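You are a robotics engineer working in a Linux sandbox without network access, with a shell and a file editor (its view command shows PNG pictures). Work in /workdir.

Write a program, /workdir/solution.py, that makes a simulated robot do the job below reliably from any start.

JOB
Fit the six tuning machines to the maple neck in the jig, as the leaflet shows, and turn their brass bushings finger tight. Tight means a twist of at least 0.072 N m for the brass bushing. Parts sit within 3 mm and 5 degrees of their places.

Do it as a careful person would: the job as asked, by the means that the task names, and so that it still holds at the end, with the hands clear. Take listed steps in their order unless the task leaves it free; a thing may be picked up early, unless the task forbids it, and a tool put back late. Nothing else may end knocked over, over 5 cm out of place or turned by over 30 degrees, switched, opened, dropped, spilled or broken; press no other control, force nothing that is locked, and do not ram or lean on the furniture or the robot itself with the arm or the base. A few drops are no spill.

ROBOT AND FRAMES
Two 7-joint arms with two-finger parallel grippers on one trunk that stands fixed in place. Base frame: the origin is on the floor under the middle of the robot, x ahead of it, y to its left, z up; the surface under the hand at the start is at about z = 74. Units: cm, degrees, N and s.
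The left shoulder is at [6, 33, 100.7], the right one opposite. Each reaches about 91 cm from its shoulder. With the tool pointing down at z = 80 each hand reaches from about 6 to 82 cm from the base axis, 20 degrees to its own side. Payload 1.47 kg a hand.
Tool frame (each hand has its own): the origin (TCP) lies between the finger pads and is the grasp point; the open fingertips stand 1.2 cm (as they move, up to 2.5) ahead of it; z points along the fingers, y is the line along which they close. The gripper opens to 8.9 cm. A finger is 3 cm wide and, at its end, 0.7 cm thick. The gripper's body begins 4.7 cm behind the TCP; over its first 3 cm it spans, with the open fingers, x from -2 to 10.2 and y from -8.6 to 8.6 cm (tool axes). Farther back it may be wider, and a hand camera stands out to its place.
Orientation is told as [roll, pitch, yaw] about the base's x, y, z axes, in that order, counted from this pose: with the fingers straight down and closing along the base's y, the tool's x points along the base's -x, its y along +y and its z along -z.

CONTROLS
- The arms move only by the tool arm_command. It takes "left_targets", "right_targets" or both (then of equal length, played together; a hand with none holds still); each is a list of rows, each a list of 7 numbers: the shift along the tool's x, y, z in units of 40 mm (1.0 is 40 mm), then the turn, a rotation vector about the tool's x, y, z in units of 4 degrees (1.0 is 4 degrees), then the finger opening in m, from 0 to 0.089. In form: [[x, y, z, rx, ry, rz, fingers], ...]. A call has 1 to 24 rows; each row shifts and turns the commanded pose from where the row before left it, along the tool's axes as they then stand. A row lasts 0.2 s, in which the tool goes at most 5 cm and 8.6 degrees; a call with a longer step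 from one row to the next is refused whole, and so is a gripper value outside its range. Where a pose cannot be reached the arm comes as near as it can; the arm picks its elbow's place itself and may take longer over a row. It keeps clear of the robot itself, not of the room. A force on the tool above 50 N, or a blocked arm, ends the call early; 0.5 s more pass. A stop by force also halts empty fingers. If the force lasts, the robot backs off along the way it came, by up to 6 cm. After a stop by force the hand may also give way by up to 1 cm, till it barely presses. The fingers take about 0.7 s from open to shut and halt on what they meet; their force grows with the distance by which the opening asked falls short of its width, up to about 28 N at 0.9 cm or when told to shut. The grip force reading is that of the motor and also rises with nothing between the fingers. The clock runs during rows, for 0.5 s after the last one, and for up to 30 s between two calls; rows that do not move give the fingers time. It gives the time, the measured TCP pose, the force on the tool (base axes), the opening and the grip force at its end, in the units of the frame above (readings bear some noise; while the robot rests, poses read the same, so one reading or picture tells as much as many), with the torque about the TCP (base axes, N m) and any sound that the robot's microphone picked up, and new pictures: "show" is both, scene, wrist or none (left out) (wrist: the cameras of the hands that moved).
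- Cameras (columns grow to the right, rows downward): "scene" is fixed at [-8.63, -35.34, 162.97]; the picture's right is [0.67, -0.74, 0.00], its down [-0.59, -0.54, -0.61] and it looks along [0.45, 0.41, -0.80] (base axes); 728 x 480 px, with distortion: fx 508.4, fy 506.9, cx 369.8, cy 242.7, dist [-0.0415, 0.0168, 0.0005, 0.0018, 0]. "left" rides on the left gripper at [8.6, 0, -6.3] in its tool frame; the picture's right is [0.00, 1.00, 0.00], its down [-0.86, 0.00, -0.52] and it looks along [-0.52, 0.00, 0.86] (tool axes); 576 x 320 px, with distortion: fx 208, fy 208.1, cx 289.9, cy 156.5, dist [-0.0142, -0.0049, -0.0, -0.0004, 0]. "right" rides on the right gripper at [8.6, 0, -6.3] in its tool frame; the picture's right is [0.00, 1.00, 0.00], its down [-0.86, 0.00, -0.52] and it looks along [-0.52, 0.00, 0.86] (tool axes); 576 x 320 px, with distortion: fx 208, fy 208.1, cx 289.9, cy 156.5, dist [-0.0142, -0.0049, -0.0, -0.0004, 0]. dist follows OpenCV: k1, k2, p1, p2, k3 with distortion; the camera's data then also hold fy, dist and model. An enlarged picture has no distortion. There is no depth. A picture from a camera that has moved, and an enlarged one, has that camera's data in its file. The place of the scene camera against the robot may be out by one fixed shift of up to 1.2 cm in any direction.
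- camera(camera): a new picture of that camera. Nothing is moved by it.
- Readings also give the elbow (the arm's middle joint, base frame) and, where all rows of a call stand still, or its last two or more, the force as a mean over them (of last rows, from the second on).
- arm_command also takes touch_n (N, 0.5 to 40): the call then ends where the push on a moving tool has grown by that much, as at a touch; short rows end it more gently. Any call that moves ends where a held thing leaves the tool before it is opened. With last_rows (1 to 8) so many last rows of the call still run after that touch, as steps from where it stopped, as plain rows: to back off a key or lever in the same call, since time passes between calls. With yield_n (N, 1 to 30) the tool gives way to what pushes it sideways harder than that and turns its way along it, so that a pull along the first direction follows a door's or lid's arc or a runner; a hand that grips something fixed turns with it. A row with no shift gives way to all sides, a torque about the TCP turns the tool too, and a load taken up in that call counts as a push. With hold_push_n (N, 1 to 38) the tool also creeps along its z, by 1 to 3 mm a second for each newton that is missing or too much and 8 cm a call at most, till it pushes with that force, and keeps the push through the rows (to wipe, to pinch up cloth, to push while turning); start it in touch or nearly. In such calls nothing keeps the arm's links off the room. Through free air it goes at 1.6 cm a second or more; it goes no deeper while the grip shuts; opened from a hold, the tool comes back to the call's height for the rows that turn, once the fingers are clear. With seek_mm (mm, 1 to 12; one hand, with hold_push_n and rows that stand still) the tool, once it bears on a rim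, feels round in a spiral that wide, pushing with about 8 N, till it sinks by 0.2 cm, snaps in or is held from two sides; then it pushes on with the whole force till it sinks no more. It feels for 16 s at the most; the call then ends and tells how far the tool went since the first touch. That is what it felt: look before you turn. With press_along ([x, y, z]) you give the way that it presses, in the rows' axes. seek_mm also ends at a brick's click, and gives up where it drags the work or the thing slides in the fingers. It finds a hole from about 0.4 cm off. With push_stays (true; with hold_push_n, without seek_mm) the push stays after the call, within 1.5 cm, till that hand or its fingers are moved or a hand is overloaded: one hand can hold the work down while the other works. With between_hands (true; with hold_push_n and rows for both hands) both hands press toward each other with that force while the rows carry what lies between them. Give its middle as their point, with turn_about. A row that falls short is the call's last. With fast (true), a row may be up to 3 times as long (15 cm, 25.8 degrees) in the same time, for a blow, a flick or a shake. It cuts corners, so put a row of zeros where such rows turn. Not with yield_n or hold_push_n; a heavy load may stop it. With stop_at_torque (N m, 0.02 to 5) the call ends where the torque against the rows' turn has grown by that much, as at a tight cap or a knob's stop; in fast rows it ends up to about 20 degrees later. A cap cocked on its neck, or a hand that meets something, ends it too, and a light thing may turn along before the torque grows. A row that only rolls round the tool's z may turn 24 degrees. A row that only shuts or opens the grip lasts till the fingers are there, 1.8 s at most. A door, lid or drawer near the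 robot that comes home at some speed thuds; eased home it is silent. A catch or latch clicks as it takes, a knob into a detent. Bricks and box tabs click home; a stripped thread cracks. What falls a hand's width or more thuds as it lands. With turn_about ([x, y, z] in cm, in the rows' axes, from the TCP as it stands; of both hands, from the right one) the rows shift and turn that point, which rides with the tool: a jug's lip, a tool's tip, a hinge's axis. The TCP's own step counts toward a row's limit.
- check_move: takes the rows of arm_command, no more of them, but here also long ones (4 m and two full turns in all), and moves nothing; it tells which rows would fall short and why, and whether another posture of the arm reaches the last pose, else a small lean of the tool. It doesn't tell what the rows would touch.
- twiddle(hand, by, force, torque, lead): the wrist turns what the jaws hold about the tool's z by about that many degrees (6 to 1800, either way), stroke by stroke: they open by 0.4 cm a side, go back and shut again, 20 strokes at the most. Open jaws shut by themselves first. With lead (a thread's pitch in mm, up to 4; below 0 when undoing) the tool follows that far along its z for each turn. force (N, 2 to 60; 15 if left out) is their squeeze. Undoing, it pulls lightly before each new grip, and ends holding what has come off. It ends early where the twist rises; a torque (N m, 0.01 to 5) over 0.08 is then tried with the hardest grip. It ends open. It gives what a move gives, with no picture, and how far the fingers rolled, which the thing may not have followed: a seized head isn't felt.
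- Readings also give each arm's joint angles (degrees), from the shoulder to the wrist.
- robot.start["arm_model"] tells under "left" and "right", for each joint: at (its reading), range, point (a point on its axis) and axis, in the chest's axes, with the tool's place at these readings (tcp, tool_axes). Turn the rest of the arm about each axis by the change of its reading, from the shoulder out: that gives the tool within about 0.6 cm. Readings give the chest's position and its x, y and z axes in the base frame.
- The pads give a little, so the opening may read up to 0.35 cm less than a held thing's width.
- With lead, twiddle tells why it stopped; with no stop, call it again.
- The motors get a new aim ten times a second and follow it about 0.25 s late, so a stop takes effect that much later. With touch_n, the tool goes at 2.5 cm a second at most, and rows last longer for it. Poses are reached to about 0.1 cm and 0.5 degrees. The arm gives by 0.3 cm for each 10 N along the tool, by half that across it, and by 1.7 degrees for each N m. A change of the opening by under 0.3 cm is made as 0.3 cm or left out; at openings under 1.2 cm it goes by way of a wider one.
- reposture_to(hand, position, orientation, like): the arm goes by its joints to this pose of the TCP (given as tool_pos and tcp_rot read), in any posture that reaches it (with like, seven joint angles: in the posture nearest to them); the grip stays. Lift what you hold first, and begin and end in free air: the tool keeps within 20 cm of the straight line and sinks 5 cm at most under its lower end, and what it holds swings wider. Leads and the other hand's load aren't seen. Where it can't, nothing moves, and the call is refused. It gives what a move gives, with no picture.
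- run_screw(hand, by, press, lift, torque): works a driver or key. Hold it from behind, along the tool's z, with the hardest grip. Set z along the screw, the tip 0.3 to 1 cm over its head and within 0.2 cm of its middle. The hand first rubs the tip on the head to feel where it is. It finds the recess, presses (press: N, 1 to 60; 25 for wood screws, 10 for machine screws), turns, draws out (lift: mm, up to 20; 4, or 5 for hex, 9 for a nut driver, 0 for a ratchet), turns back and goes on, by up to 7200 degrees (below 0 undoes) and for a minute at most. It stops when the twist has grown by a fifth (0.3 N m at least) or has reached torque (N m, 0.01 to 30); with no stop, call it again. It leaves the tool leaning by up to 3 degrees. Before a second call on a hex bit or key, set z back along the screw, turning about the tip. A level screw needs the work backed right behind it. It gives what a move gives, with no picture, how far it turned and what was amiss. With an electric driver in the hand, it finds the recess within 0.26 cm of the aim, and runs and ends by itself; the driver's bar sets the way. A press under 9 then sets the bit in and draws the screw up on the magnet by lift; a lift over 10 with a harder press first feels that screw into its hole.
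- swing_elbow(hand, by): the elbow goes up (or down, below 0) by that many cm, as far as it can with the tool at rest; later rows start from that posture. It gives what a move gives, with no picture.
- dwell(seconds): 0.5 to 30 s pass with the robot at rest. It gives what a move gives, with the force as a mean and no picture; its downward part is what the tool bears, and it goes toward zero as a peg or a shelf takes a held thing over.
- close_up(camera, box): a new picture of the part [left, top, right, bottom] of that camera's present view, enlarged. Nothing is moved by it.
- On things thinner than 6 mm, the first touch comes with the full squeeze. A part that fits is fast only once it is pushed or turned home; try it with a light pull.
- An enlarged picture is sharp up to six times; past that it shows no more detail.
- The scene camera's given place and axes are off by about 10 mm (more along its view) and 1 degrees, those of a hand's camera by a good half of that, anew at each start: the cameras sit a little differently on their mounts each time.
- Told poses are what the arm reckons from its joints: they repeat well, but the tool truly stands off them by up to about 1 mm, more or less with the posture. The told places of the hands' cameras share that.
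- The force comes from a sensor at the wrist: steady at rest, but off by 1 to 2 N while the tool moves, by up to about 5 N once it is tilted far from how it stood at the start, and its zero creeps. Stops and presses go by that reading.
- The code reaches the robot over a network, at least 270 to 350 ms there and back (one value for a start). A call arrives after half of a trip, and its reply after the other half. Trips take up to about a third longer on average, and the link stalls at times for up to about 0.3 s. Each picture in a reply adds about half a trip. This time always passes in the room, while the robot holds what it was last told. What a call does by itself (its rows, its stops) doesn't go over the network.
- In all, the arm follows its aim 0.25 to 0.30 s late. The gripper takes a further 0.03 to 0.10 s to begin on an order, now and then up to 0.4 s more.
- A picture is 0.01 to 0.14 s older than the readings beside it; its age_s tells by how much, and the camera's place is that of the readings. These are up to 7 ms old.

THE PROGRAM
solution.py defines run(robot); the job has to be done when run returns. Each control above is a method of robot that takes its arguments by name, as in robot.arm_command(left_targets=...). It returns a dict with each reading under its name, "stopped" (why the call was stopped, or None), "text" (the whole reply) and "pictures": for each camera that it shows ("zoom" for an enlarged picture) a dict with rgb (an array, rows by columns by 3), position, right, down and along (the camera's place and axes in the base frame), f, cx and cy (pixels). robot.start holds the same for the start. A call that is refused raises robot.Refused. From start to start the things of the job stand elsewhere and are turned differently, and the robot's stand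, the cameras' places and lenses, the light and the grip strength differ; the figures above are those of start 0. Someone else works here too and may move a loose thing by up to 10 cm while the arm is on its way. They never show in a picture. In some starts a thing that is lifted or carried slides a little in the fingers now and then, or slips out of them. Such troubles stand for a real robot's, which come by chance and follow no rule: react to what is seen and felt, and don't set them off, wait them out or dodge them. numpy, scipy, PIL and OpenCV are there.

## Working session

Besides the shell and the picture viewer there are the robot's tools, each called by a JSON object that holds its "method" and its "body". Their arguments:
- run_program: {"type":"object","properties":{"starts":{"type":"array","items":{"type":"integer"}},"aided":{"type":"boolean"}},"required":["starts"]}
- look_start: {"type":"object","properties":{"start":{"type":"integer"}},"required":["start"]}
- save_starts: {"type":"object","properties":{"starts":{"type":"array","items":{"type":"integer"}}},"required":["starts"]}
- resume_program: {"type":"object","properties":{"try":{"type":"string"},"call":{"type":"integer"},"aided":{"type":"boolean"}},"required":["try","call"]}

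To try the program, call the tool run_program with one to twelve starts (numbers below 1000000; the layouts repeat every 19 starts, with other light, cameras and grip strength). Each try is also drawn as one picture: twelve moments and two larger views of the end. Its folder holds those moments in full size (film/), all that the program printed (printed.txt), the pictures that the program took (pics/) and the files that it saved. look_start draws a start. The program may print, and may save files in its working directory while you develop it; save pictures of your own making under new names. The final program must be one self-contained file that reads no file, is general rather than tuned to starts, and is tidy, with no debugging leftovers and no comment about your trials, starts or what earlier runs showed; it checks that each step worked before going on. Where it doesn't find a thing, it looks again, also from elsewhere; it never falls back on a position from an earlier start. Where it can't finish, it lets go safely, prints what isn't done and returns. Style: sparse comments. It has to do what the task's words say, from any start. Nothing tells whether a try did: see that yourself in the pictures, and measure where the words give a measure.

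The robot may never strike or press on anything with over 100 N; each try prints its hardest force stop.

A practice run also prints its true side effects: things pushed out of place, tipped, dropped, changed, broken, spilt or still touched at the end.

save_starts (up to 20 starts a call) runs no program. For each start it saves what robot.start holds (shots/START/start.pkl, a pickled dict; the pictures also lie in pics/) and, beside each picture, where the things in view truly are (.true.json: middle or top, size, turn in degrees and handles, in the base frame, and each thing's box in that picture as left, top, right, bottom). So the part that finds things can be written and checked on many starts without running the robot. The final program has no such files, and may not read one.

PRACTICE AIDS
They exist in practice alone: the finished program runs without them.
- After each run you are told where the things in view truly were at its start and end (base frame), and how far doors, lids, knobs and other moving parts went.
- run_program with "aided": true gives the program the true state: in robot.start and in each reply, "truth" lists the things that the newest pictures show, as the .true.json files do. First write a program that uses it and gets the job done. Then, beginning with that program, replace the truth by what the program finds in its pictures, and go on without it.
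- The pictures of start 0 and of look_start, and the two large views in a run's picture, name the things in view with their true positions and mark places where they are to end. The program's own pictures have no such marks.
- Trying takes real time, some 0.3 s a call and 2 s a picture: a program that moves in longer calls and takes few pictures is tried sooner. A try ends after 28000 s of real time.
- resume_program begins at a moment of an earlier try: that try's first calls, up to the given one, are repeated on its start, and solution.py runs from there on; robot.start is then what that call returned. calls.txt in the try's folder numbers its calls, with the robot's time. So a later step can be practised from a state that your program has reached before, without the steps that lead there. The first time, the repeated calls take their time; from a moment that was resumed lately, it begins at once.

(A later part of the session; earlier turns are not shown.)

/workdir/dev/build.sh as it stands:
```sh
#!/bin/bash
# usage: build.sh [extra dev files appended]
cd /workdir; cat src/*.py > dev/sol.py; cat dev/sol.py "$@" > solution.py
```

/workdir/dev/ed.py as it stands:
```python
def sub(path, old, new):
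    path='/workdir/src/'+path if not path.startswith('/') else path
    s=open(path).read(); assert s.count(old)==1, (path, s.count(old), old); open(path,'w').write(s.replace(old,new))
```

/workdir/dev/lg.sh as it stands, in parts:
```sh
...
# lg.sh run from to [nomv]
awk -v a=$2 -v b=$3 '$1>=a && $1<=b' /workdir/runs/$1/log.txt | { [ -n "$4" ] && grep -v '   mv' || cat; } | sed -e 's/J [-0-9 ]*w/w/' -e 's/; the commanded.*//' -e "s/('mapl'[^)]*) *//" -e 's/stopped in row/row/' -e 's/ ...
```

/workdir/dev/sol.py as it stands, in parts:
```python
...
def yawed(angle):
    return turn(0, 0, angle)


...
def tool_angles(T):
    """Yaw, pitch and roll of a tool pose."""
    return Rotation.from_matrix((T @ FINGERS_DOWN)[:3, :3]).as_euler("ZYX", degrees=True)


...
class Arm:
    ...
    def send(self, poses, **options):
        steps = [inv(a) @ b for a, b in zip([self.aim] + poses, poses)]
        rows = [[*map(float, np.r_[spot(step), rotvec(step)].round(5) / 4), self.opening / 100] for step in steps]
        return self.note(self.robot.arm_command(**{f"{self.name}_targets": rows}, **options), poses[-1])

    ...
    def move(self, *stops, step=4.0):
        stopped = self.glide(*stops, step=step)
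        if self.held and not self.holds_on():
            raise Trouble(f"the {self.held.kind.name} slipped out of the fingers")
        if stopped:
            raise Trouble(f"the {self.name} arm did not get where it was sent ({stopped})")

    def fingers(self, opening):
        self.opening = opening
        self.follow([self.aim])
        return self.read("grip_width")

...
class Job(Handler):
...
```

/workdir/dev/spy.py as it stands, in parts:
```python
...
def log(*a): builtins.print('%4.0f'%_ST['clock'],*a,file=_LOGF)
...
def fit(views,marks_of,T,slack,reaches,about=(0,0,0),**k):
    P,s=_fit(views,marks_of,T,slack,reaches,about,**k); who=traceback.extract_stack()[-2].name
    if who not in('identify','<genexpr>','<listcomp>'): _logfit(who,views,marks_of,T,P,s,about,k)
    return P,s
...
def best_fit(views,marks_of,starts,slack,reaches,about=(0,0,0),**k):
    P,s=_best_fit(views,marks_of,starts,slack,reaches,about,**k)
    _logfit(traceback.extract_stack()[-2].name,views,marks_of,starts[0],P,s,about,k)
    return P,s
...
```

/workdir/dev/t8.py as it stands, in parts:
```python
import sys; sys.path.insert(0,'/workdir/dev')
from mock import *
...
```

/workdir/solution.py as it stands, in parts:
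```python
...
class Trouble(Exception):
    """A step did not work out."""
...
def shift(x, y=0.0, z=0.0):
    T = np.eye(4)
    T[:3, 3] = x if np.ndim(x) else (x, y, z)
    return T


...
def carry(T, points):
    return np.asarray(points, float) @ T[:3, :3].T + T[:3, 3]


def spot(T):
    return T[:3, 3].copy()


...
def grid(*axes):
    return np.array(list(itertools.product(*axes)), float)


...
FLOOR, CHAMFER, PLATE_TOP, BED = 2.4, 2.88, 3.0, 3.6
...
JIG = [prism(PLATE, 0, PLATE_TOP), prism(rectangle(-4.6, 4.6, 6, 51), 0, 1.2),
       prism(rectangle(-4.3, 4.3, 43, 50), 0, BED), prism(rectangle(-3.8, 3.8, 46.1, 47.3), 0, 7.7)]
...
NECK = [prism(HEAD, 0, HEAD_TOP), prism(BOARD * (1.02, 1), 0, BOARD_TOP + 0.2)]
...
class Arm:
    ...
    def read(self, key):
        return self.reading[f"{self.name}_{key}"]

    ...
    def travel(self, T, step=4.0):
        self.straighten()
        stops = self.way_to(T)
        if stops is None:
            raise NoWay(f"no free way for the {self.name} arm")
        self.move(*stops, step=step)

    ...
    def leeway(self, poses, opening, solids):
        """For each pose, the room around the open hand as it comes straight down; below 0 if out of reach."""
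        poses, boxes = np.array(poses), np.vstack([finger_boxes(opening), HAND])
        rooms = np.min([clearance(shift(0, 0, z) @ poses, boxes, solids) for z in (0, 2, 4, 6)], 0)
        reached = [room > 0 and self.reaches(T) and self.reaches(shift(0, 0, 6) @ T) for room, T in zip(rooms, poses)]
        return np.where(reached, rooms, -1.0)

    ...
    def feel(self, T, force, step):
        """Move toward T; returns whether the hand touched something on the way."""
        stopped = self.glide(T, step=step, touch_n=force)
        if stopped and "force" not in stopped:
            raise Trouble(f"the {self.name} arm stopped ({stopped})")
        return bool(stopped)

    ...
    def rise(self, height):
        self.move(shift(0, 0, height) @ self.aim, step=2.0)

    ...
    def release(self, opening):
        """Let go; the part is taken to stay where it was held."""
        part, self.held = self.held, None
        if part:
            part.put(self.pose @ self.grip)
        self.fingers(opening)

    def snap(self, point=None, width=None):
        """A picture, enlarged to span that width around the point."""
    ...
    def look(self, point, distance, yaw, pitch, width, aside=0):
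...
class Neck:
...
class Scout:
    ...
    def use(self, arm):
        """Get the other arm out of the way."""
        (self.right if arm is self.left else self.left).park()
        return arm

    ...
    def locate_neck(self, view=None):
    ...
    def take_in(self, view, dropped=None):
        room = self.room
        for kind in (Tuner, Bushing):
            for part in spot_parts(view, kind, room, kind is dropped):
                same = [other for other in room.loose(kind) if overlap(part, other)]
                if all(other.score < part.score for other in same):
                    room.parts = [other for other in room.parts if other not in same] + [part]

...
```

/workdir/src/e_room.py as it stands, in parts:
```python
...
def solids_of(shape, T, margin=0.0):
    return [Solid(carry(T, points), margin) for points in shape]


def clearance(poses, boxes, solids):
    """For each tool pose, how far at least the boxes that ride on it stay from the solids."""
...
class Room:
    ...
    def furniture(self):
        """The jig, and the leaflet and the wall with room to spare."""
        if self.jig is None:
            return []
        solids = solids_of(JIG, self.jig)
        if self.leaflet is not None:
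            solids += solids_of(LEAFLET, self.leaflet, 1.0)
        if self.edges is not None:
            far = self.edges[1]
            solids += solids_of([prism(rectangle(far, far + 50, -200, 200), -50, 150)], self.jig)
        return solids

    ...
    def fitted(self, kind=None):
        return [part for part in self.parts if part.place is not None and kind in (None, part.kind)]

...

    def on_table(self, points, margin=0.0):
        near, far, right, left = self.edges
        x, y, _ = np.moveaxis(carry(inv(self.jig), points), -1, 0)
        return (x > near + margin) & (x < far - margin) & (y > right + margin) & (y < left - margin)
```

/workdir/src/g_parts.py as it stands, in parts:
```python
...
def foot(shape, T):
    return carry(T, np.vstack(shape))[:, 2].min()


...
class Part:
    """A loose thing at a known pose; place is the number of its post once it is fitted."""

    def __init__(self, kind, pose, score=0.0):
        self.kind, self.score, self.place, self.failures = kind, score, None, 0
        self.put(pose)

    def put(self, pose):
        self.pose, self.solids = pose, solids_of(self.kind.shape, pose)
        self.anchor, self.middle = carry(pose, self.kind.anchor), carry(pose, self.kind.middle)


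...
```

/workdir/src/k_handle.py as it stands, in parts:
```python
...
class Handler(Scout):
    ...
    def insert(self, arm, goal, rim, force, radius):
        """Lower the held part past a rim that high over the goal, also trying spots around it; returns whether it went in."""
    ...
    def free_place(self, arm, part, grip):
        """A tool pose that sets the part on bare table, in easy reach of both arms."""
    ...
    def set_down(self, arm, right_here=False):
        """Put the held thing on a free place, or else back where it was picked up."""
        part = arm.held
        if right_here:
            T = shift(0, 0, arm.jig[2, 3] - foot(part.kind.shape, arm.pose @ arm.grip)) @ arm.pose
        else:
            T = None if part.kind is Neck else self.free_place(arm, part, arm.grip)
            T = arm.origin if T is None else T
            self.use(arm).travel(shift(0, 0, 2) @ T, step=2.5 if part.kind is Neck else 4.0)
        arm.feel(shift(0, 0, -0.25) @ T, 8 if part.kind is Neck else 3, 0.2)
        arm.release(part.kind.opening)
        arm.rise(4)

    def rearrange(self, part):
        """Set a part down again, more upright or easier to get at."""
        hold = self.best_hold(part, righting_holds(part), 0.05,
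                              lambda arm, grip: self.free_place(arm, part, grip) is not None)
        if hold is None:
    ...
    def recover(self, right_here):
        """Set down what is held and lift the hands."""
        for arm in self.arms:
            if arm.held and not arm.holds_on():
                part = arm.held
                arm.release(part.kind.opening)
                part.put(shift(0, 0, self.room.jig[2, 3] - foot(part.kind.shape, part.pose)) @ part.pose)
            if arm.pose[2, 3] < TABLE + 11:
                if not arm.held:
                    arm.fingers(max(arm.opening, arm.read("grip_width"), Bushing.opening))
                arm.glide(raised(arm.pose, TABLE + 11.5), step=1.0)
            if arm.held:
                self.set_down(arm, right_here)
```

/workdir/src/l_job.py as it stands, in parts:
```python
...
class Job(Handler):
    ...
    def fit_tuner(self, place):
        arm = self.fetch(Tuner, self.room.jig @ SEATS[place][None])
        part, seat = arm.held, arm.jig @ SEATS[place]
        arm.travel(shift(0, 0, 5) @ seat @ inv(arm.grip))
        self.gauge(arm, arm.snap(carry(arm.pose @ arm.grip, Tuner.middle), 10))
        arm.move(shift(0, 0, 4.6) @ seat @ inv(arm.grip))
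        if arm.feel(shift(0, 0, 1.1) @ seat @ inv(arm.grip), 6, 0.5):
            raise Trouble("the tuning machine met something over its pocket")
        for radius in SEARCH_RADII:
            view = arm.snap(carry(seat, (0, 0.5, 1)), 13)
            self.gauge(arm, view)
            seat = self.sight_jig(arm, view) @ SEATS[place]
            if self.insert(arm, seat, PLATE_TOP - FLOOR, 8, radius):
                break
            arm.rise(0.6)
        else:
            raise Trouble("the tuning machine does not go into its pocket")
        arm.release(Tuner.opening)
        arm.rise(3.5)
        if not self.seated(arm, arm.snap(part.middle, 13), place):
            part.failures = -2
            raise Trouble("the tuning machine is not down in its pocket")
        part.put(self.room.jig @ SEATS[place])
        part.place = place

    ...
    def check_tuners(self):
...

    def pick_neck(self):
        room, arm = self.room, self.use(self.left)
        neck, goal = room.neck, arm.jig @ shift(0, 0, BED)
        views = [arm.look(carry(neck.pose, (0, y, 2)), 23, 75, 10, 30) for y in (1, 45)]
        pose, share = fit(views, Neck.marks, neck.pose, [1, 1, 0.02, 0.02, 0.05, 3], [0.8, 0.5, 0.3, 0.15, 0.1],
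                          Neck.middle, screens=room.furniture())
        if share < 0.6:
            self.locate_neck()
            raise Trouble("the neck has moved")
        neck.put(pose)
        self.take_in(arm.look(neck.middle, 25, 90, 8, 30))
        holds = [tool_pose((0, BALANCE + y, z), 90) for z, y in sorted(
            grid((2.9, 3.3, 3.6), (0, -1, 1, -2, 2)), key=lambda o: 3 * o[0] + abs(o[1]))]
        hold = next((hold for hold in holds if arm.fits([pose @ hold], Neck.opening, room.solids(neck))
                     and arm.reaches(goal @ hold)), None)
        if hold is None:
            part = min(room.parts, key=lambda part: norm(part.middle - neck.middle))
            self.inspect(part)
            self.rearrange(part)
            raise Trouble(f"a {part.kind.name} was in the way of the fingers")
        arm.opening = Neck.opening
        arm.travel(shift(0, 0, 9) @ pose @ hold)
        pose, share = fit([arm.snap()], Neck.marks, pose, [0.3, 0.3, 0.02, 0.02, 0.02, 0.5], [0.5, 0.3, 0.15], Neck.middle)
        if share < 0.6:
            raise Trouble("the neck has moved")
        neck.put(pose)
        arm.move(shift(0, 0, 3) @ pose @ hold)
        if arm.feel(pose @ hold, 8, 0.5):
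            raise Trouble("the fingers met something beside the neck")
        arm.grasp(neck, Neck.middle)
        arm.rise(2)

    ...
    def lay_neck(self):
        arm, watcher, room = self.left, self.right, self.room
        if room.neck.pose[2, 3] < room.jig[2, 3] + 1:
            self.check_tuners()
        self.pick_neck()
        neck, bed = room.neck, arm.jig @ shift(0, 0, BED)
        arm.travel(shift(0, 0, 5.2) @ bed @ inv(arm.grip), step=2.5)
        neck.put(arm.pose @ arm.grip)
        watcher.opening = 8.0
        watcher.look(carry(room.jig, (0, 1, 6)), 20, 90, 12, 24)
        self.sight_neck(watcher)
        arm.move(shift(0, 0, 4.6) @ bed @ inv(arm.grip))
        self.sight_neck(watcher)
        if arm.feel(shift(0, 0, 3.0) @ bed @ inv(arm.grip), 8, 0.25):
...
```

```bash
cd /workdir && python - <<'E'
import sys; sys.path.insert(0,'dev')
from ed import sub
sub('l_job.py','''    def pick_neck(self):
        room, arm = self.room, self.use(self.left)
        neck, goal = room.neck, arm.jig @ shift(0, 0, BED)
        views = [arm.look(carry(neck.pose, (0, y, 2)), 23, 75, 10, 30) for y in (1, 45)]
        pose, share = fit(views, Neck.marks, neck.pose, [1, 1, 0.02, 0.02, 0.05, 3], [0.8, 0.5, 0.3, 0.15, 0.1],
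                          Neck.middle, screens=room.furniture())
        if share < 0.6:
            self.locate_neck()
            raise Trouble("the neck has moved")
        neck.put(pose)
        self.take_in(arm.look(neck.middle, 25, 90, 8, 30))
''','''    def measure_neck(self, arm):
        """Look at both ends of the neck, which after a slip may lie askew on something."""
        room, neck = self.room, self.room.neck
        views = [arm.look(carry(neck.pose, (0, y, 2)), 23, 75, 10, 30) for y in (1, 45)]
        pose, share = fit(views, Neck.marks, neck.pose, [1, 1, 0.02, 0.02, 0.05, 3], [0.8, 0.5, 0.3, 0.15, 0.1],
                          Neck.middle, screens=room.furniture())
        if share > 0.85 and pose[2, 3] < room.jig[2, 3] + 0.5:
            neck.home = pose
        else:
            starts = [pose] + [neck.pose @ shift(step) for step in grid((0, -1.5, 1.5), (0, -1.5, 1.5), (0, -1.5))]
            pose, share = best_fit(views, Neck.marks, starts, [1.5, 1.5, 2, 4, 6, 4],
                                   [1.5, 1.0, 0.7, 0.5, 0.3, 0.15, 0.1], Neck.middle, axes=neck.pose)
        if share < 0.65:
            self.locate_neck()
            raise Trouble("the neck has moved")
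        neck.put(pose)

    def pick_neck(self):
        room, arm = self.room, self.use(self.left)
        self.measure_neck(arm)
        neck, pose, goal = room.neck, room.neck.pose, arm.jig @ shift(0, 0, BED)
        self.take_in(arm.look(neck.middle, 25, 90, 8, 30))
''')
sub('l_job.py','''        pose, share = fit([arm.snap()], Neck.marks, pose, [0.3, 0.3, 0.02, 0.02, 0.02, 0.5], [0.5, 0.3, 0.15], Neck.middle)
''','''        pose, share = fit([arm.snap()], Neck.marks, pose, [0.3, 0.02, 0.02, 0.02, 0.02, 0.5], [0.5, 0.3, 0.15],
                          Neck.middle, axes=pose)
''')
sub('l_job.py','''        if room.neck.pose[2, 3] < room.jig[2, 3] + 1:
            self.check_tuners()
        self.pick_neck()
''','''        if carry(inv(room.jig) @ room.neck.pose, NECK[0])[:, 2].min() > 1:
            self.pick_neck()
            self.set_down(arm)
        self.check_tuners()
        self.pick_neck()
''')
sub('l_job.py','''            raise Trouble("the tuning machine met something over its pocket")
''','''            self.missed = spot(seat)
            raise Trouble("the tuning machine met something over its pocket")
''')
sub('g_parts.py','''    """A loose thing at a known pose; place is the number of its post once it is fitted."""

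    def __init__(self, kind, pose, score=0.0):
        self.kind, self.score, self.place, self.failures = kind, score, None, 0
''','''    """A loose thing at a known pose; place is the number of its post once it is fitted."""

    def __init__(self, kind, pose, score=0.0):
        self.kind, self.score, self.home, self.place, self.failures = kind, score, pose, None, 0
''')
sub('k_handle.py','''        """Put the held thing on a free place, or else back where it was picked up."""
        part = arm.held
        if right_here:
            T = shift(0, 0, arm.jig[2, 3] - foot(part.kind.shape, arm.pose @ arm.grip)) @ arm.pose
        else:
            T = None if part.kind is Neck else self.free_place(arm, part, arm.grip)
            T = arm.origin if T is None else T
            self.use(arm).travel(shift(0, 0, 2) @ T, step=2.5 if part.kind is Neck else 4.0)
        arm.feel(shift(0, 0, -0.25) @ T, 8 if part.kind is Neck else 3, 0.2)
        arm.release(part.kind.opening)
        arm.rise(4)
''','''        """Put the held thing on a free place, or else back where it was picked up."""
        part = arm.held
        if right_here:
            T = self.room.lowered(part.kind.shape, arm.pose @ arm.grip) @ inv(arm.grip)
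        elif part.kind is Neck:
            T = part.home @ inv(arm.grip)
            self.use(arm).travel(shift(0, 0, 3) @ T, step=2.5)
        else:
            T = self.free_place(arm, part, arm.grip)
            T = arm.origin if T is None else T
            self.use(arm).travel(shift(0, 0, 2) @ T)
        depth, force = (0.6, 8) if part.kind is Neck else (0.25, 3)
        arm.feel(shift(0, 0, -depth) @ T, force, 0.2)
        arm.release(part.kind.opening)
        arm.rise(4)
''')
sub('k_handle.py','''                part.put(shift(0, 0, self.room.jig[2, 3] - foot(part.kind.shape, part.pose)) @ part.pose)
''','''                part.put(self.room.lowered(part.kind.shape, part.pose))
''')
sub('e_room.py','''    def on_table(self, points, margin=0.0):
''','''    def lowered(self, shape, T):
        """Where a thing at that pose comes to if it goes straight down, onto the table or the jig."""
        solids = solids_of(JIG, self.jig)
        boxes = np.array([[points.min(0), points.max(0)] for points in shape])
        poses = np.array([shift(0, 0, -z) @ T for z in np.linspace(0, foot(shape, T) - self.jig[2, 3], 40)])
        blocked = clearance(poses, boxes, solids[:3]) < -0.1
        return poses[blocked.argmax() if blocked.any() else -1]

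    def on_table(self, points, margin=0.0):
''')
E
sed -i 's/        solids = solids_of(JIG, self.jig)\n        boxes/X/' src/e_room.py
python - <<'E'
import sys; sys.path.insert(0,'/workdir/dev')
from ed import sub
sub('e_room.py','''        solids = solids_of(JIG, self.jig)
        boxes = np.array''','''        boxes = np.array''')
sub('e_room.py','''clearance(poses, boxes, solids[:3]) < -0.1''','''clearance(poses, boxes, solids_of(JIG[:3], self.jig)) < -0.1''')
E
cd /workdir && dev/build.sh dev/spy.py && python -c "
import ast,sys
ast.parse(open('solution.py').read())" && cp -r src bak/src_0240
```

```text
(no output)
```

```bash
cd /workdir && sed -i 's/grid((0, -1.5, 1.5), (0, -1.5, 1.5), (0, -1.5))/grid((0, -1.5, 1.5), (0, -1.5, 1.5), (0, 2))/' src/l_job.py && dev/build.sh dev/spy.py
```

```text
(no output)
```

{"method": "run_program", "body": {"starts": [190,191], "aided": true}}

```text
start 190: the program ran to its end; ended at 1277 s after 538 calls; force stops 0; side effects: none; picture: runs/024_start190/film.png
truly, at the start (base frame, cm): maple neck middle [30.7, 23.9, 75.4], turned -93.0 degrees; tuning machine middle [38.6, -10.4, 75.9], turned 80.0 degrees; tuning machine middle [23.8, -32.4, 75.9], turned 95.0 degrees; tuning machine middle [66.8, -18.4, 75.9], turned 140.0 degrees; tuning machine middle [54.3, -31.7, 75.9], turned -34.0 degrees; tuning machine middle [57.4, -8.9, 75.9], turned 169.0 degrees; tuning machine middle [50.5, -15.1, 75.9], turned 114.0 degrees; brass bushing middle [42.7, -33.1, 74.7], turned 171.0 degrees; brass bushing middle [41.7, -16.6, 74.7], turned -98.0 degrees; brass bushing middle [22.4, -4.9, 74.7], turned -60.0 degrees; brass bushing middle [42.1, -27.1, 74.7], turned 109.0 degrees; brass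 bushing middle [23.0, 13.6, 74.7], turned 94.0 degrees; brass bushing middle [42.1, -20.3, 74.7], turned -83.0 degrees; leaflet middle [63.5, 23.2, 87.3], turned -88.0 degrees; small peg board middle [28.5, -16.0, 74.9], turned -90.0 degrees
truly, at the end (base frame, cm): maple neck middle [43.5, 24.6, 79.0], turned -90.0 degrees; tuning machine middle [47.1, 6.7, 78.3], turned -92.0 degrees; tuning machine middle [39.9, -0.4, 78.3], turned 89.0 degrees; tuning machine middle [39.9, 7.2, 78.3], turned 89.0 degrees; tuning machine middle [39.9, 3.4, 78.3], turned 89.0 degrees; tuning machine middle [47.1, 2.9, 78.3], turned -90.0 degrees; tuning machine middle [47.1, -0.9, 78.3], turned -90.0 degrees; brass bushing middle [41.4, -0.7, 78.9], turned -179.0 degrees; brass bushing middle [45.6, 7.0, 78.9], turned -88.0 degrees; brass bushing middle [45.6, 3.2, 78.9], turned -78.0 degrees; brass bushing middle [41.4, 3.2, 78.9], turned 133.0 degrees; brass bushing middle [45.6, -0.6, 78.9], turned 44.0 degrees; brass bushing middle [41.4, 7.0, 78.9], turned -80.0 degrees; small peg board middle [28.5, -16.0, 74.9], turned -90.0 degrees
clock 1276 real 1740

start 191: the program ran to its end; ended at 1397 s after 628 calls; force stops 0; side effects: none; picture: runs/024_start191/film.png
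truly, at the start (base frame, cm): maple neck middle [38.6, 40.4, 75.4], turned -87.0 degrees; tuning machine middle [40.8, -22.5, 75.9], turned 135.0 degrees; tuning machine middle [47.7, -7.9, 75.9], turned 154.0 degrees; tuning machine middle [73.7, -2.0, 75.9], turned 45.0 degrees; tuning machine middle [54.7, 2.6, 75.9], turned -129.0 degrees; tuning machine middle [40.3, 6.8, 75.9], turned 21.0 degrees; tuning machine middle [60.8, -7.2, 75.9], turned -173.0 degrees; brass bushing middle [45.5, 24.2, 74.7], turned -14.0 degrees; brass bushing middle [73.8, -14.1, 74.7], turned 145.0 degrees; brass bushing middle [48.5, -2.0, 74.7], turned 24.0 degrees; brass bushing middle [66.0, -7.8, 74.7], turned 111.0 degrees; brass bushing middle [34.2, -18.9, 74.7], turned 17.0 degrees; brass bushing middle [46.9, -17.1, 74.7], turned -85.0 degrees; small peg board middle [38.5, -6.0, 74.9], turned -90.0 degrees; leaflet middle [71.7, 27.0, 87.3], turned -87.0 degrees
truly, at the end (base frame, cm): maple neck middle [53.5, 34.6, 79.0], turned -90.0 degrees; tuning machine middle [49.9, 13.5, 78.3], turned 87.0 degrees; tuning machine middle [49.9, 17.3, 78.3], turned 87.0 degrees; tuning machine middle [49.9, 9.7, 78.3], turned 88.0 degrees; tuning machine middle [57.1, 16.7, 78.3], turned -90.0 degrees; tuning machine middle [57.1, 12.9, 78.3], turned -92.0 degrees; tuning machine middle [57.1, 9.1, 78.3], turned -90.0 degrees; brass bushing middle [51.4, 9.4, 78.9], turned -170.0 degrees; brass bushing middle [51.4, 17.0, 78.9], turned 161.0 degrees; brass bushing middle [55.6, 17.0, 78.9], turned -24.0 degrees; brass bushing middle [55.6, 13.2, 78.9], turned 116.0 degrees; brass bushing middle [51.4, 13.2, 78.9], turned 6.0 degrees; brass bushing middle [55.6, 9.4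, 78.9], turned -78.0 degrees
clock 1397 real 1850
```

```bash
cd /workdir; for r in 024_start190 024_start191; do echo == $r; grep "STEP\|PRINT\|CAL" runs/$r/log.txt | cut -c1-150; done
```

```text
== 024_start190
   0 STEP get_bearings () call 0 real 0
 191 CAL left [ 0.09  0.01  0.22  0.14 -0.06 -0.57] [43.55  3.12 74.03] y-0.0 t0.0
 191 CAL right [ 0.31 -0.17  0.62 -0.04  0.29 -0.43] [43.56  3.16 74.04] y0.0 t0.0
 191 STEP fit_tuner (0,) call 78 real 138
 226 STEP fit_tuner (1,) call 98 real 171
 265 STEP fit_tuner (2,) call 122 real 208
 301 STEP fit_tuner (3,) call 143 real 235
 341 STEP fit_tuner (4,) call 164 real 266
 396 STEP fit_tuner (5,) call 196 real 324
 442 STEP lay_neck () call 223 real 365
 514 STEP fit_bushing (0,) call 260 real 414
 646 STEP fit_bushing (1,) call 308 real 570
 774 STEP fit_bushing (2,) call 355 real 705
 897 STEP fit_bushing (3,) call 400 real 883
1019 STEP fit_bushing (4,) call 445 real 1164
1147 STEP fit_bushing (5,) call 492 real 1444
== 024_start191
   0 STEP get_bearings () call 0 real 0
 180 CAL left [-0.18  0.78 -0.51 -0.16  0.6  -0.51] [53.49 13.26 73.99] y0.0 t0.0
 180 CAL right [ 0.15 -0.04 -0.87  0.03 -0.35 -0.55] [53.52 13.17 74.04] y-0.0 t0.0
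 180 STEP fit_tuner (0,) call 86 real 136
 218 STEP fit_tuner (1,) call 108 real 172
 250 STEP fit_tuner (2,) call 128 real 200
 283 STEP fit_tuner (3,) call 148 real 230
 320 STEP fit_tuner (4,) call 172 real 258
 349 STEP fit_tuner (5,) call 192 real 284
 393 STEP lay_neck () call 216 real 332
 450 STEP fit_bushing (0,) call 248 real 382
 577 STEP fit_bushing (1,) call 296 real 515
 693 STEP fit_bushing (2,) call 341 real 638
 812 STEP fit_bushing (3,) call 386 real 771
 933 STEP fit_bushing (4,) call 431 real 1021
1060 STEP fit_bushing (5,) call 478 real 1308
```

View /workdir/runs/024_start191/film.png

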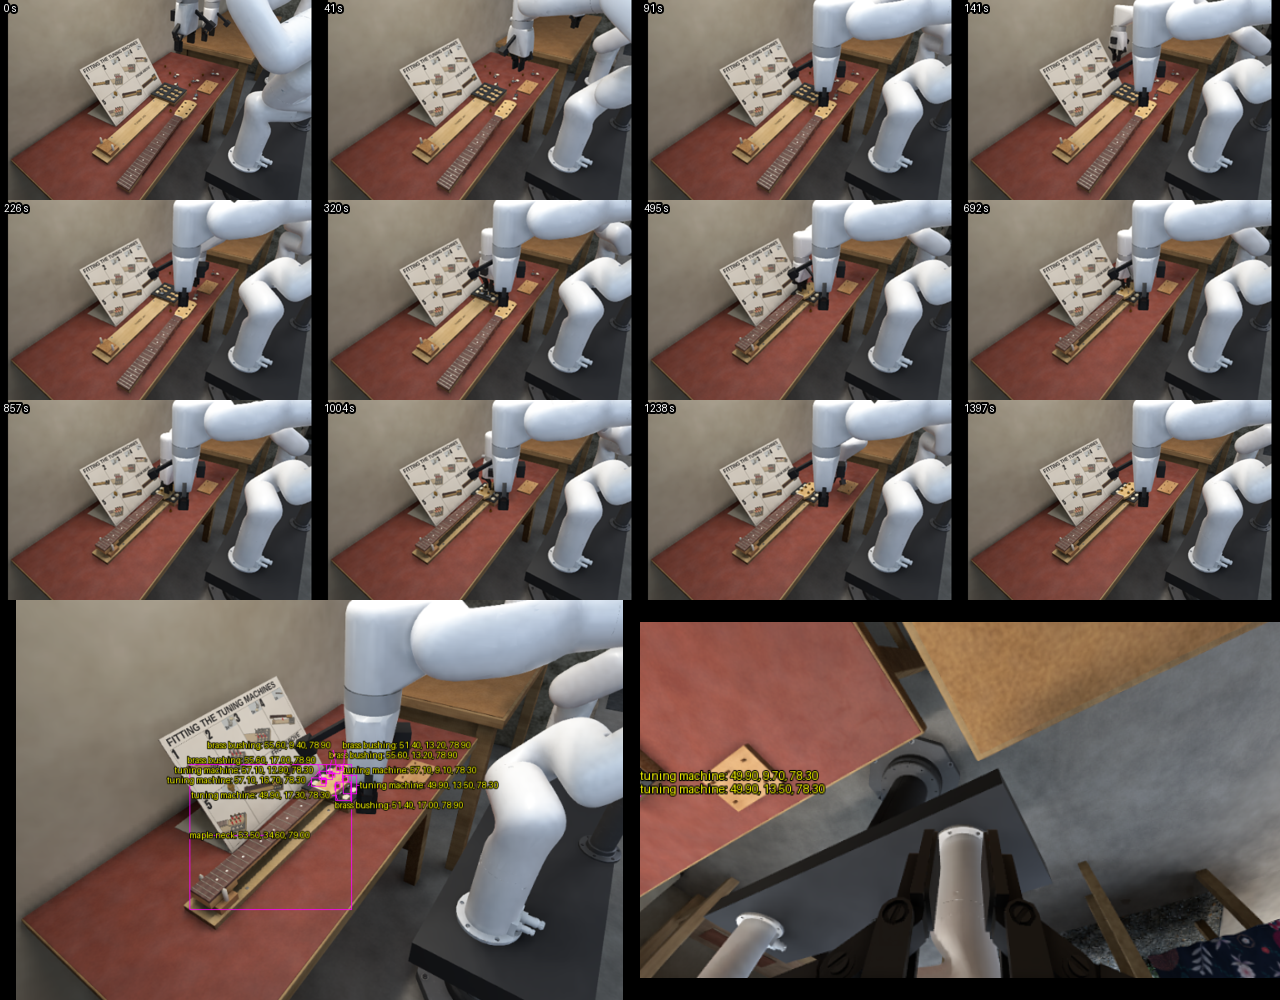

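```bash
cd /workdir && awk '$1>=545 && $1<=648' runs/024_start190/log.txt | sed -e 's/J [-0-9 ]*w/w/' -e "s/('mapl'[^)]*) *//" -e 's/  */ /g' | cut -c1-330
```

```text
 548 mv r [45.7 6.93 81.65] [176.2 -0.3 -0.1] u-49 w 1.44 F [0.2, 0.2, 0.4] M [0.0, 0.0, 0.01] miss [-0.01 -0.05 0.34] ["stopped in row 15 (right hand): the force on the tool changed by as much as was asked; the commanded pose now lies on the row's line, as far along as the tool got"]
 550 mv r [45.7 6.93 81.65] [176.2 -0.3 -0.1] u-49 w 2.35 F [0.0, -0.3, 0.3] M [0.04, 0.0, 0.01] miss [0. 0. 0.] 
 551 mv r [45.72 7.02 84.61] [176.2 -0.3 -0.1] u-49 w 2.35 F [-0.1, -0.3, 0.2] M [0.04, -0.02, 0.01] miss [ 0.02 0.09 -0.04] 
 552 mv r [45.55 6.94 84.73] [176.2 -0.3 -0.1] u-49 w 2.35 F [0.0, -0.4, 0.3] M [0.06, 0.0, 0.01] miss [-0.03 -0.05 0.01] 
 552 truth ('bras', [45.6, 7.0, 79.5], -71.0, 0)
 552 pic 83 sight_bushing
 552 fit sight_bushing [83] 0.97 [45.59 6.99 78.7 ] y79.6 t0.1 d [0.01 0. 0.5 ] [-0.1 -0.1 4.5]
 555 mv r [45.56 6.99 81.98] [176.2 0.2 0.1] u-49 w 2.35 F [0.1, -0.2, 0.4] M [0.04, 0.02, 0.01] miss [-0.02 0. -0.04] 
 557 mv r [45.57 7.02 81.51] [176.2 0.1 0.1] u-49 w 2.35 F [0.0, -0.7, 0.8] M [0.06, 0.0, 0.01] miss [-0.01 0.03 0.49] ["stopped in row 8 (right hand): the force on the tool changed by as much as was asked; the commanded pose now lies on the row's line, as far along as the tool got"]
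 558 mv r [45.55 7.01 82.04] [176.2 0.2 0.1] u-49 w 2.35 F [0.0, -0.3, 0.1] M [0.04, 0.0, 0.01] miss [-0.02 -0.01 0.03] 
 561 mv r [45.61 7.02 82.24] [-40.5 0. 0.3] u94 w 2.35 F [-0.1, -0.5, 0.0] M [0.06, -0.01, 0.01] miss [0.03 0.03 0.01] 
 564 mv r [45.59 6.96 82.18] [114.9 -0.2 -0.1] u-110 w 1.2 F [-0.6, -1.8, 0.8] M [-0.03, 0.06, 0.02] miss [-0. -0.04 -0.05] 
 568 mv r [45.59 6.99 82.21] [-4.7 0. 0.1] u130 w 2.23 F [0.0, -0.2, 0.3] M [0.03, 0.0, 0.01] miss [0.01 0. 0.04] 
 572 mv r [45.61 7.02 82.14] [115.2 -0.3 0.2] u-110 w 1.2 F [-0.5, -0.3, 0.1] M [0.09, -0.02, 0.01] miss [ 0.03 0.03 -0.05] 
 575 mv r [45.55 6.97 82.08] [-4.4 0. 0. ] u130 w 2.23 F [0.1, -0.3, 0.2] M [0.04, 0.02, 0.0] miss [-0.03 -0.02 -0.02] 
 579 mv r [45.6 6.97 82.09] [115.1 0. 0. ] u-110 w 1.2 F [0.1, 0.2, 0.2] M [0.05, 0.01, 0.03] miss [ 0.04 -0.01 -0. ] 
 583 mv r [45.53 6.99 82.05] [-4.5 -0.2 -0.1] u130 w 2.23 F [0.2, -0.2, 0.2] M [0.02, 0.03, 0.01] miss [-0.05 0. 0.01] 
 586 mv r [45.58 6.99 82.01] [115.5 0.1 -0.2] u-110 w 1.2 F [-0.1, 0.3, 0.2] M [0.07, 0.04, 0.0] miss [ 0.03 0. -0.03] 
 590 mv r [45.56 6.94 82.02] [-4.6 -0.1 -0.1] u130 w 2.23 F [0.0, -0.3, 0.1] M [0.04, 0.01, 0.01] miss [-0.02 -0.05 0.05] 
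 593 mv r [45.59 7.02 81.97] [114.9 0.1 0.2] u-110 w 1.2 F [-0.4, 0.2, 0.2] M [0.08, 0.01, 0.01] miss [ 0.02 0.06 -0.02] 
 597 mv r [45.56 6.96 81.91] [-4.8 -0.1 -0.1] u130 w 2.23 F [0.1, -0.4, 0.2] M [0.06, 0.01, 0.01] miss [-0.02 -0.03 0.01] 
 602 mv r [45.6 7.01 81.88] [115.5 -0.3 0.1] u-109 w 1.2 F [0.4, 0.1, 0.2] M [0.05, 0.01, 0.0] miss [ 0.03 0.04 -0.03] 
 606 mv r [45.53 6.99 81.87] [-4.5 -0.2 0. ] u130 w 2.23 F [0.1, -0.2, 0.3] M [0.03, 0.02, 0.01] miss [-0.05 0. 0.03] 
 610 mv r [45.6 6.96 81.81] [115.3 0.1 0.2] u-110 w 1.2 F [0.9, 0.3, 0.4] M [0.05, 0.0, 0.02] miss [ 0.05 -0.03 -0.04] 
 614 mv r [45.53 7.01 81.83] [-4.5 -0.1 0.1] u130 w 2.23 F [0.1, -0.1, 0.2] M [0.02, 0.01, 0.01] miss [-0.05 0.02 0.06] 
 617 mv r [45.6 6.99 81.77] [115. 0. 0.1] u-110 w 1.2 F [-0.1, 0.0, 0.2] M [0.08, -0.05, 0.01] miss [ 0.05 -0.01 -0.03] 
 621 mv r [45.59 6.92 81.79] [-4.5 -0.3 0.2] u130 w 2.23 F [0.2, -0.2, 0.3] M [0.03, 0.04, 0.01] miss [ 0.01 -0.07 0.06] 
 626 mv r [45.58 6.97 81.74] [115.1 -0.3 -0.2] u-110 w 1.2 F [1.1, 1.8, 0.1] M [0.14, 0.01, 0.01] miss [-0. 0.02 -0.02] 
 629 mv r [45.56 6.96 81.74] [-4.4 0.1 -0.4] u130 w 2.23 F [-0.1, -0.2, 0.3] M [0.02, 0.0, 0.0] miss [-0.02 -0.03 0.01] 
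 631 mv r [45.57 7.04 81.73] [-48.2 -0.3 -0.3] u86 w 1.2 F [0.5, -0.5, 0.5] M [0.08, -0.02, -0.05] miss [ 0. 0.07 -0. ] ['stopped in row 5 (right hand): the torque grew by the amount asked; the commanded pose is now the measured one']
 633 mv r [45.59 7.05 81.73] [-48.2 0.5 -0.1] u87 w 2.23 F [0.1, -0.4, 0.1] M [0.06, 0.01, 0.01] miss [0.01 0.06 0. ] 
 644 mv r [45.58 7.02 81.74] [-58.9 0.5 -0.1] u76 w 1.92 F [0.2, -0.2, 0.2] M [0.03, 0.04, 0.0] miss ['fingers rolled: 1.0', 'strokes: 2', 'stopped: the twist at the wrist rose to the torque asked for']
 646 mv r [45.59 7.06 84.78] [-58.9 0.5 -0.1] u76 w 2.33 F [0.2, -0.3, 0.2] M [0.05, 0.04, 0.01] miss [0.01 0.04 0.04] 
 646 truth ('bras', [45.6, 7.0, 78.9], -89.0, 0)
 646 pic 84 sight_bushing
 646 fit sight_bushing [84] 0.98 [45.62 7. 78.21] y-58.5 t0.1 d [0.04 0.01 0.01] [0.1 0. 0.4]
 646 STEP fit_bushing (1,) call 308 real 570
```

```bash
cd /workdir && cat > dev/quick.py <<'E'
# ---- dev: tighten one bushing only
_tighten=Job.tighten
QUICK=(0,); PROBE=False
def tighten_quick(self,part):
    if part.place not in QUICK: return
    _tighten(self,part)
    if PROBE:
        arm=min(self.arms,key=lambda a:norm(spot(a.pose)-part.middle))
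        def truth():
            r=self.robot.close_up(camera=arm.name,box=[240,120,336,174])
            return [(t['yaw'],t['centre'][2]) for t in r.get('truth',[]) if t['name'][0]=='b' and norm(np.array(t['centre'])-part.middle)<1.5]
        log('PROBE before',truth())
        arm.move(shift(0,0,-3)@arm.aim); arm.fingers(0.6); log('PROBE shut',arm.read('wrist_torque'),truth())
        for k in range(14):
            arm.send([arm.aim@yawed(1.5),arm.aim@yawed(1.5),arm.aim@yawed(1.5)]); log('PROBE',tool_angles(arm.pose)[0].round(1),arm.read('wrist_torque'),arm.read('grip_width'),truth())
            if arm.read('wrist_torque')[2]<-0.15: break
        arm.fingers(2.3); arm.rise(3); log('PROBE after',truth())
Job.tighten=tighten_quick
E
echo "PROBE=True" > /tmp/p.py; dev/build.sh dev/spy.py dev/quick.py /tmp/p.py; awk '$1>=1060 && $1<=1290' runs/024_start191/log.txt | grep -v "   mv\|  pic" | sed -e "s/('mapl'[^)]*) *//" -e 's/  */ /g' | grep -v truth | cut -c1-200
```

```text
1060 fit sight_bushing [115] 0.95 [51.41 13.2 78.24] y-23.8 t0.1 d [0.03 0.04 0.04] [ 0.1 0.1 -0.6]
1060 STEP fit_bushing (5,) call 478 real 1308
1116 identify bushing [127, 128] 0.95 [45.46 24.25 75.53] y-160.0 t178.5 foot 74.01
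1121 fit pick [129] 0.98 [45.48 24.26 75.49] y-162.5 t180.0 d [ 0.04 0.01 -0. ] [ 0. 0. -2.5]
1162 identify bushing [130, 131] 0.96 [45.69 -0.45 74.95] y160.8 t98.0 foot 74.04
1170 fit pick [132] 1.00 [45.7 -0.4 74.95] y160.6 t98.0 d [ 0.01 0.05 -0. ] [-0. 0. -0.2]
1198 identify bushing [133, 134] 0.97 [44.07 1.91 75.59] y-68.2 t179.5 foot 74.09
1203 fit pick [135] 1.00 [44.08 1.87 75.54] y-67.9 t180.0 d [ 0.02 -0.03 -0. ] [-0. 0. 0.3]
1225 identify bushing [136, 137] 0.99 [46.94 -0.04 74.93] y-128.8 t98.4 foot 74.02
1232 fit pick [138] 0.98 [46.89 -0.04 74.95] y-128.7 t98.4 d [-0.05 -0. -0. ] [-0. -0. 0.1]
1252 identify bushing [139, 140] 0.96 [46.21 -0.21 74.51] y-167.9 t70.4 foot 74.06
1257 fit pick [141] 1.00 [46.2 -0.19 74.48] y-167.5 t70.4 d [-0.02 0.02 -0. ] [-0. -0. 0.4]
1278 identify bushing [142, 143] 0.99 [46.32 0.54 74.07] y124.8 t0.1 foot 74.07
1281 fit pick [144] 1.00 [46.32 0.5 74.04] y123.3 t0.0 d [ 0. -0.04 -0. ] [ 0. -0. -1.5]
1289 fit gauge [145] 0.95 [51.42 9.29 81.81] y120.1 t0.2 d [-0.07 0.03 0. ] [-0.1 0.2 0. ]
1289 fit sight_post [145] 0.95 [51.42 9.39 77.64] y-0.0 t0.0 d [-0. 0.02 0. ] [-0. -0. 0.]
1289 fit sight_post [145] 0.98 [51.41 9.31 77.64] y-0.0 t0.0 d [-0.01 -0.08 -0. ] [ 0. -0. -0.]
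```

{"method": "run_program", "body": {"starts": [207,198], "aided": true}}

```text
start 207: the program ran to its end; ended at 994 s after 522 calls; force stops 0; side effects: none; picture: runs/025_start207/film.png
truly, at the start (base frame, cm): maple neck middle [37.0, 29.2, 75.4], turned -93.0 degrees; tuning machine middle [50.5, -9.3, 75.9], turned 157.0 degrees; tuning machine middle [50.5, -23.6, 75.9], turned 68.0 degrees; tuning machine middle [35.1, -29.6, 75.9], turned -134.0 degrees; tuning machine middle [72.0, -11.3, 75.9], turned -155.0 degrees; tuning machine middle [58.0, -9.2, 75.9], turned 101.0 degrees; tuning machine middle [70.5, -25.5, 75.9], turned 79.0 degrees; brass bushing middle [46.1, 13.1, 74.7], turned -106.0 degrees; brass bushing middle [51.1, -14.9, 74.7], turned 52.0 degrees; brass bushing middle [32.8, -4.6, 74.7], turned 69.0 degrees; brass bushing middle [36.8, -24.1, 74.7], turned -101.0 degrees; brass bushing middle [63.5, -18.2, 74.7], turned -24.0 degrees; brass bushing middle [34.3, -14.7, 75.7], turned 110.0 degrees; small peg board middle [37.1, -13.6, 74.9], turned -87.0 degrees; leaflet middle [72.3, 16.0, 87.3], turned -86.0 degrees
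truly, at the end (base frame, cm): maple neck middle [53.5, 24.7, 79.0], turned -90.0 degrees; tuning machine middle [49.9, 7.2, 78.3], turned 90.0 degrees; tuning machine middle [49.9, -0.4, 78.3], turned 90.0 degrees; tuning machine middle [57.1, -0.9, 78.3], turned -91.0 degrees; tuning machine middle [49.9, 3.4, 78.3], turned 91.0 degrees; brass bushing middle [51.4, -0.6, 79.5], turned -120.0 degrees; brass bushing middle [55.6, 7.0, 78.9], turned 47.0 degrees; brass bushing middle [55.6, 3.2, 79.5], turned -17.0 degrees; brass bushing middle [51.4, 3.2, 79.5], turned -69.0 degrees; brass bushing middle [55.6, -0.6, 79.5], turned 0.0 degrees; brass bushing middle [51.4, 7.0, 79.5], turned 117.0 degrees; small peg board middle [37.1, -13.6, 74.9], turned -87.0 degrees
clock 994 real 852

start 198: the program ran to its end; ended at 1008 s after 502 calls; force stops 0; side effects: none; picture: runs/025_start198/film.png
truly, at the start (base frame, cm): maple neck middle [32.6, 39.8, 75.4], turned -85.0 degrees; tuning machine middle [50.6, 0.5, 75.9], turned 163.0 degrees; tuning machine middle [34.1, 4.3, 75.9], turned -93.0 degrees; tuning machine middle [55.2, -19.5, 75.9], turned 113.0 degrees; tuning machine middle [64.1, -2.9, 75.9], turned -168.0 degrees; tuning machine middle [38.0, -21.8, 75.9], turned -118.0 degrees; tuning machine middle [29.1, -19.3, 75.9], turned 27.0 degrees; brass bushing middle [44.7, -14.0, 74.7], turned 69.0 degrees; brass bushing middle [50.7, -10.2, 74.7], turned -156.0 degrees; brass bushing middle [43.4, -4.1, 74.7], turned 2.0 degrees; brass bushing middle [40.1, 7.5, 74.7], turned 33.0 degrees; brass bushing middle [48.4, -17.0, 74.7], turned -97.0 degrees; brass bushing middle [53.9, -5.1, 74.7], turned 69.0 degrees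; small peg board middle [33.5, -6.0, 74.9], turned -90.0 degrees; leaflet middle [68.6, 28.1, 87.3], turned -89.0 degrees
truly, at the end (base frame, cm): maple neck middle [48.5, 34.6, 79.0], turned -90.0 degrees; tuning machine middle [44.9, 17.2, 78.3], turned 89.0 degrees; tuning machine middle [52.1, 9.1, 78.3], turned -90.0 degrees; tuning machine middle [44.9, 13.4, 78.3], turned 90.0 degrees; tuning machine middle [44.9, 9.6, 78.3], turned 90.0 degrees; brass bushing middle [46.4, 17.0, 79.5], turned 90.0 degrees; brass bushing middle [50.6, 9.4, 79.5], turned -135.0 degrees; brass bushing middle [50.6, 17.0, 78.9], turned -13.0 degrees; brass bushing middle [40.1, 7.5, 74.7], turned 33.0 degrees; brass bushing middle [46.4, 13.1, 79.5], turned -72.0 degrees; brass bushing middle [50.6, 13.2, 79.5], turned 84.0 degrees
359 the tuning machine slipped out of the fingers; trying again
518 a bushing has moved; trying again
535 a bushing has moved; trying again
846 a bushing has moved; trying again
864 a bushing has moved; trying again
880 a bushing has moved; trying again
897 a bushing has moved; trying again
914 a bushing has moved; trying again
931 a bushing has moved; trying again
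948 a bushing has moved; trying again
964 a bushing has moved; trying again
982 a bushing has moved; trying again
998 a bushing has moved; trying again
1002 bushing 6 failed again and again; not done: bushing 6
clock 1008 real 887
```

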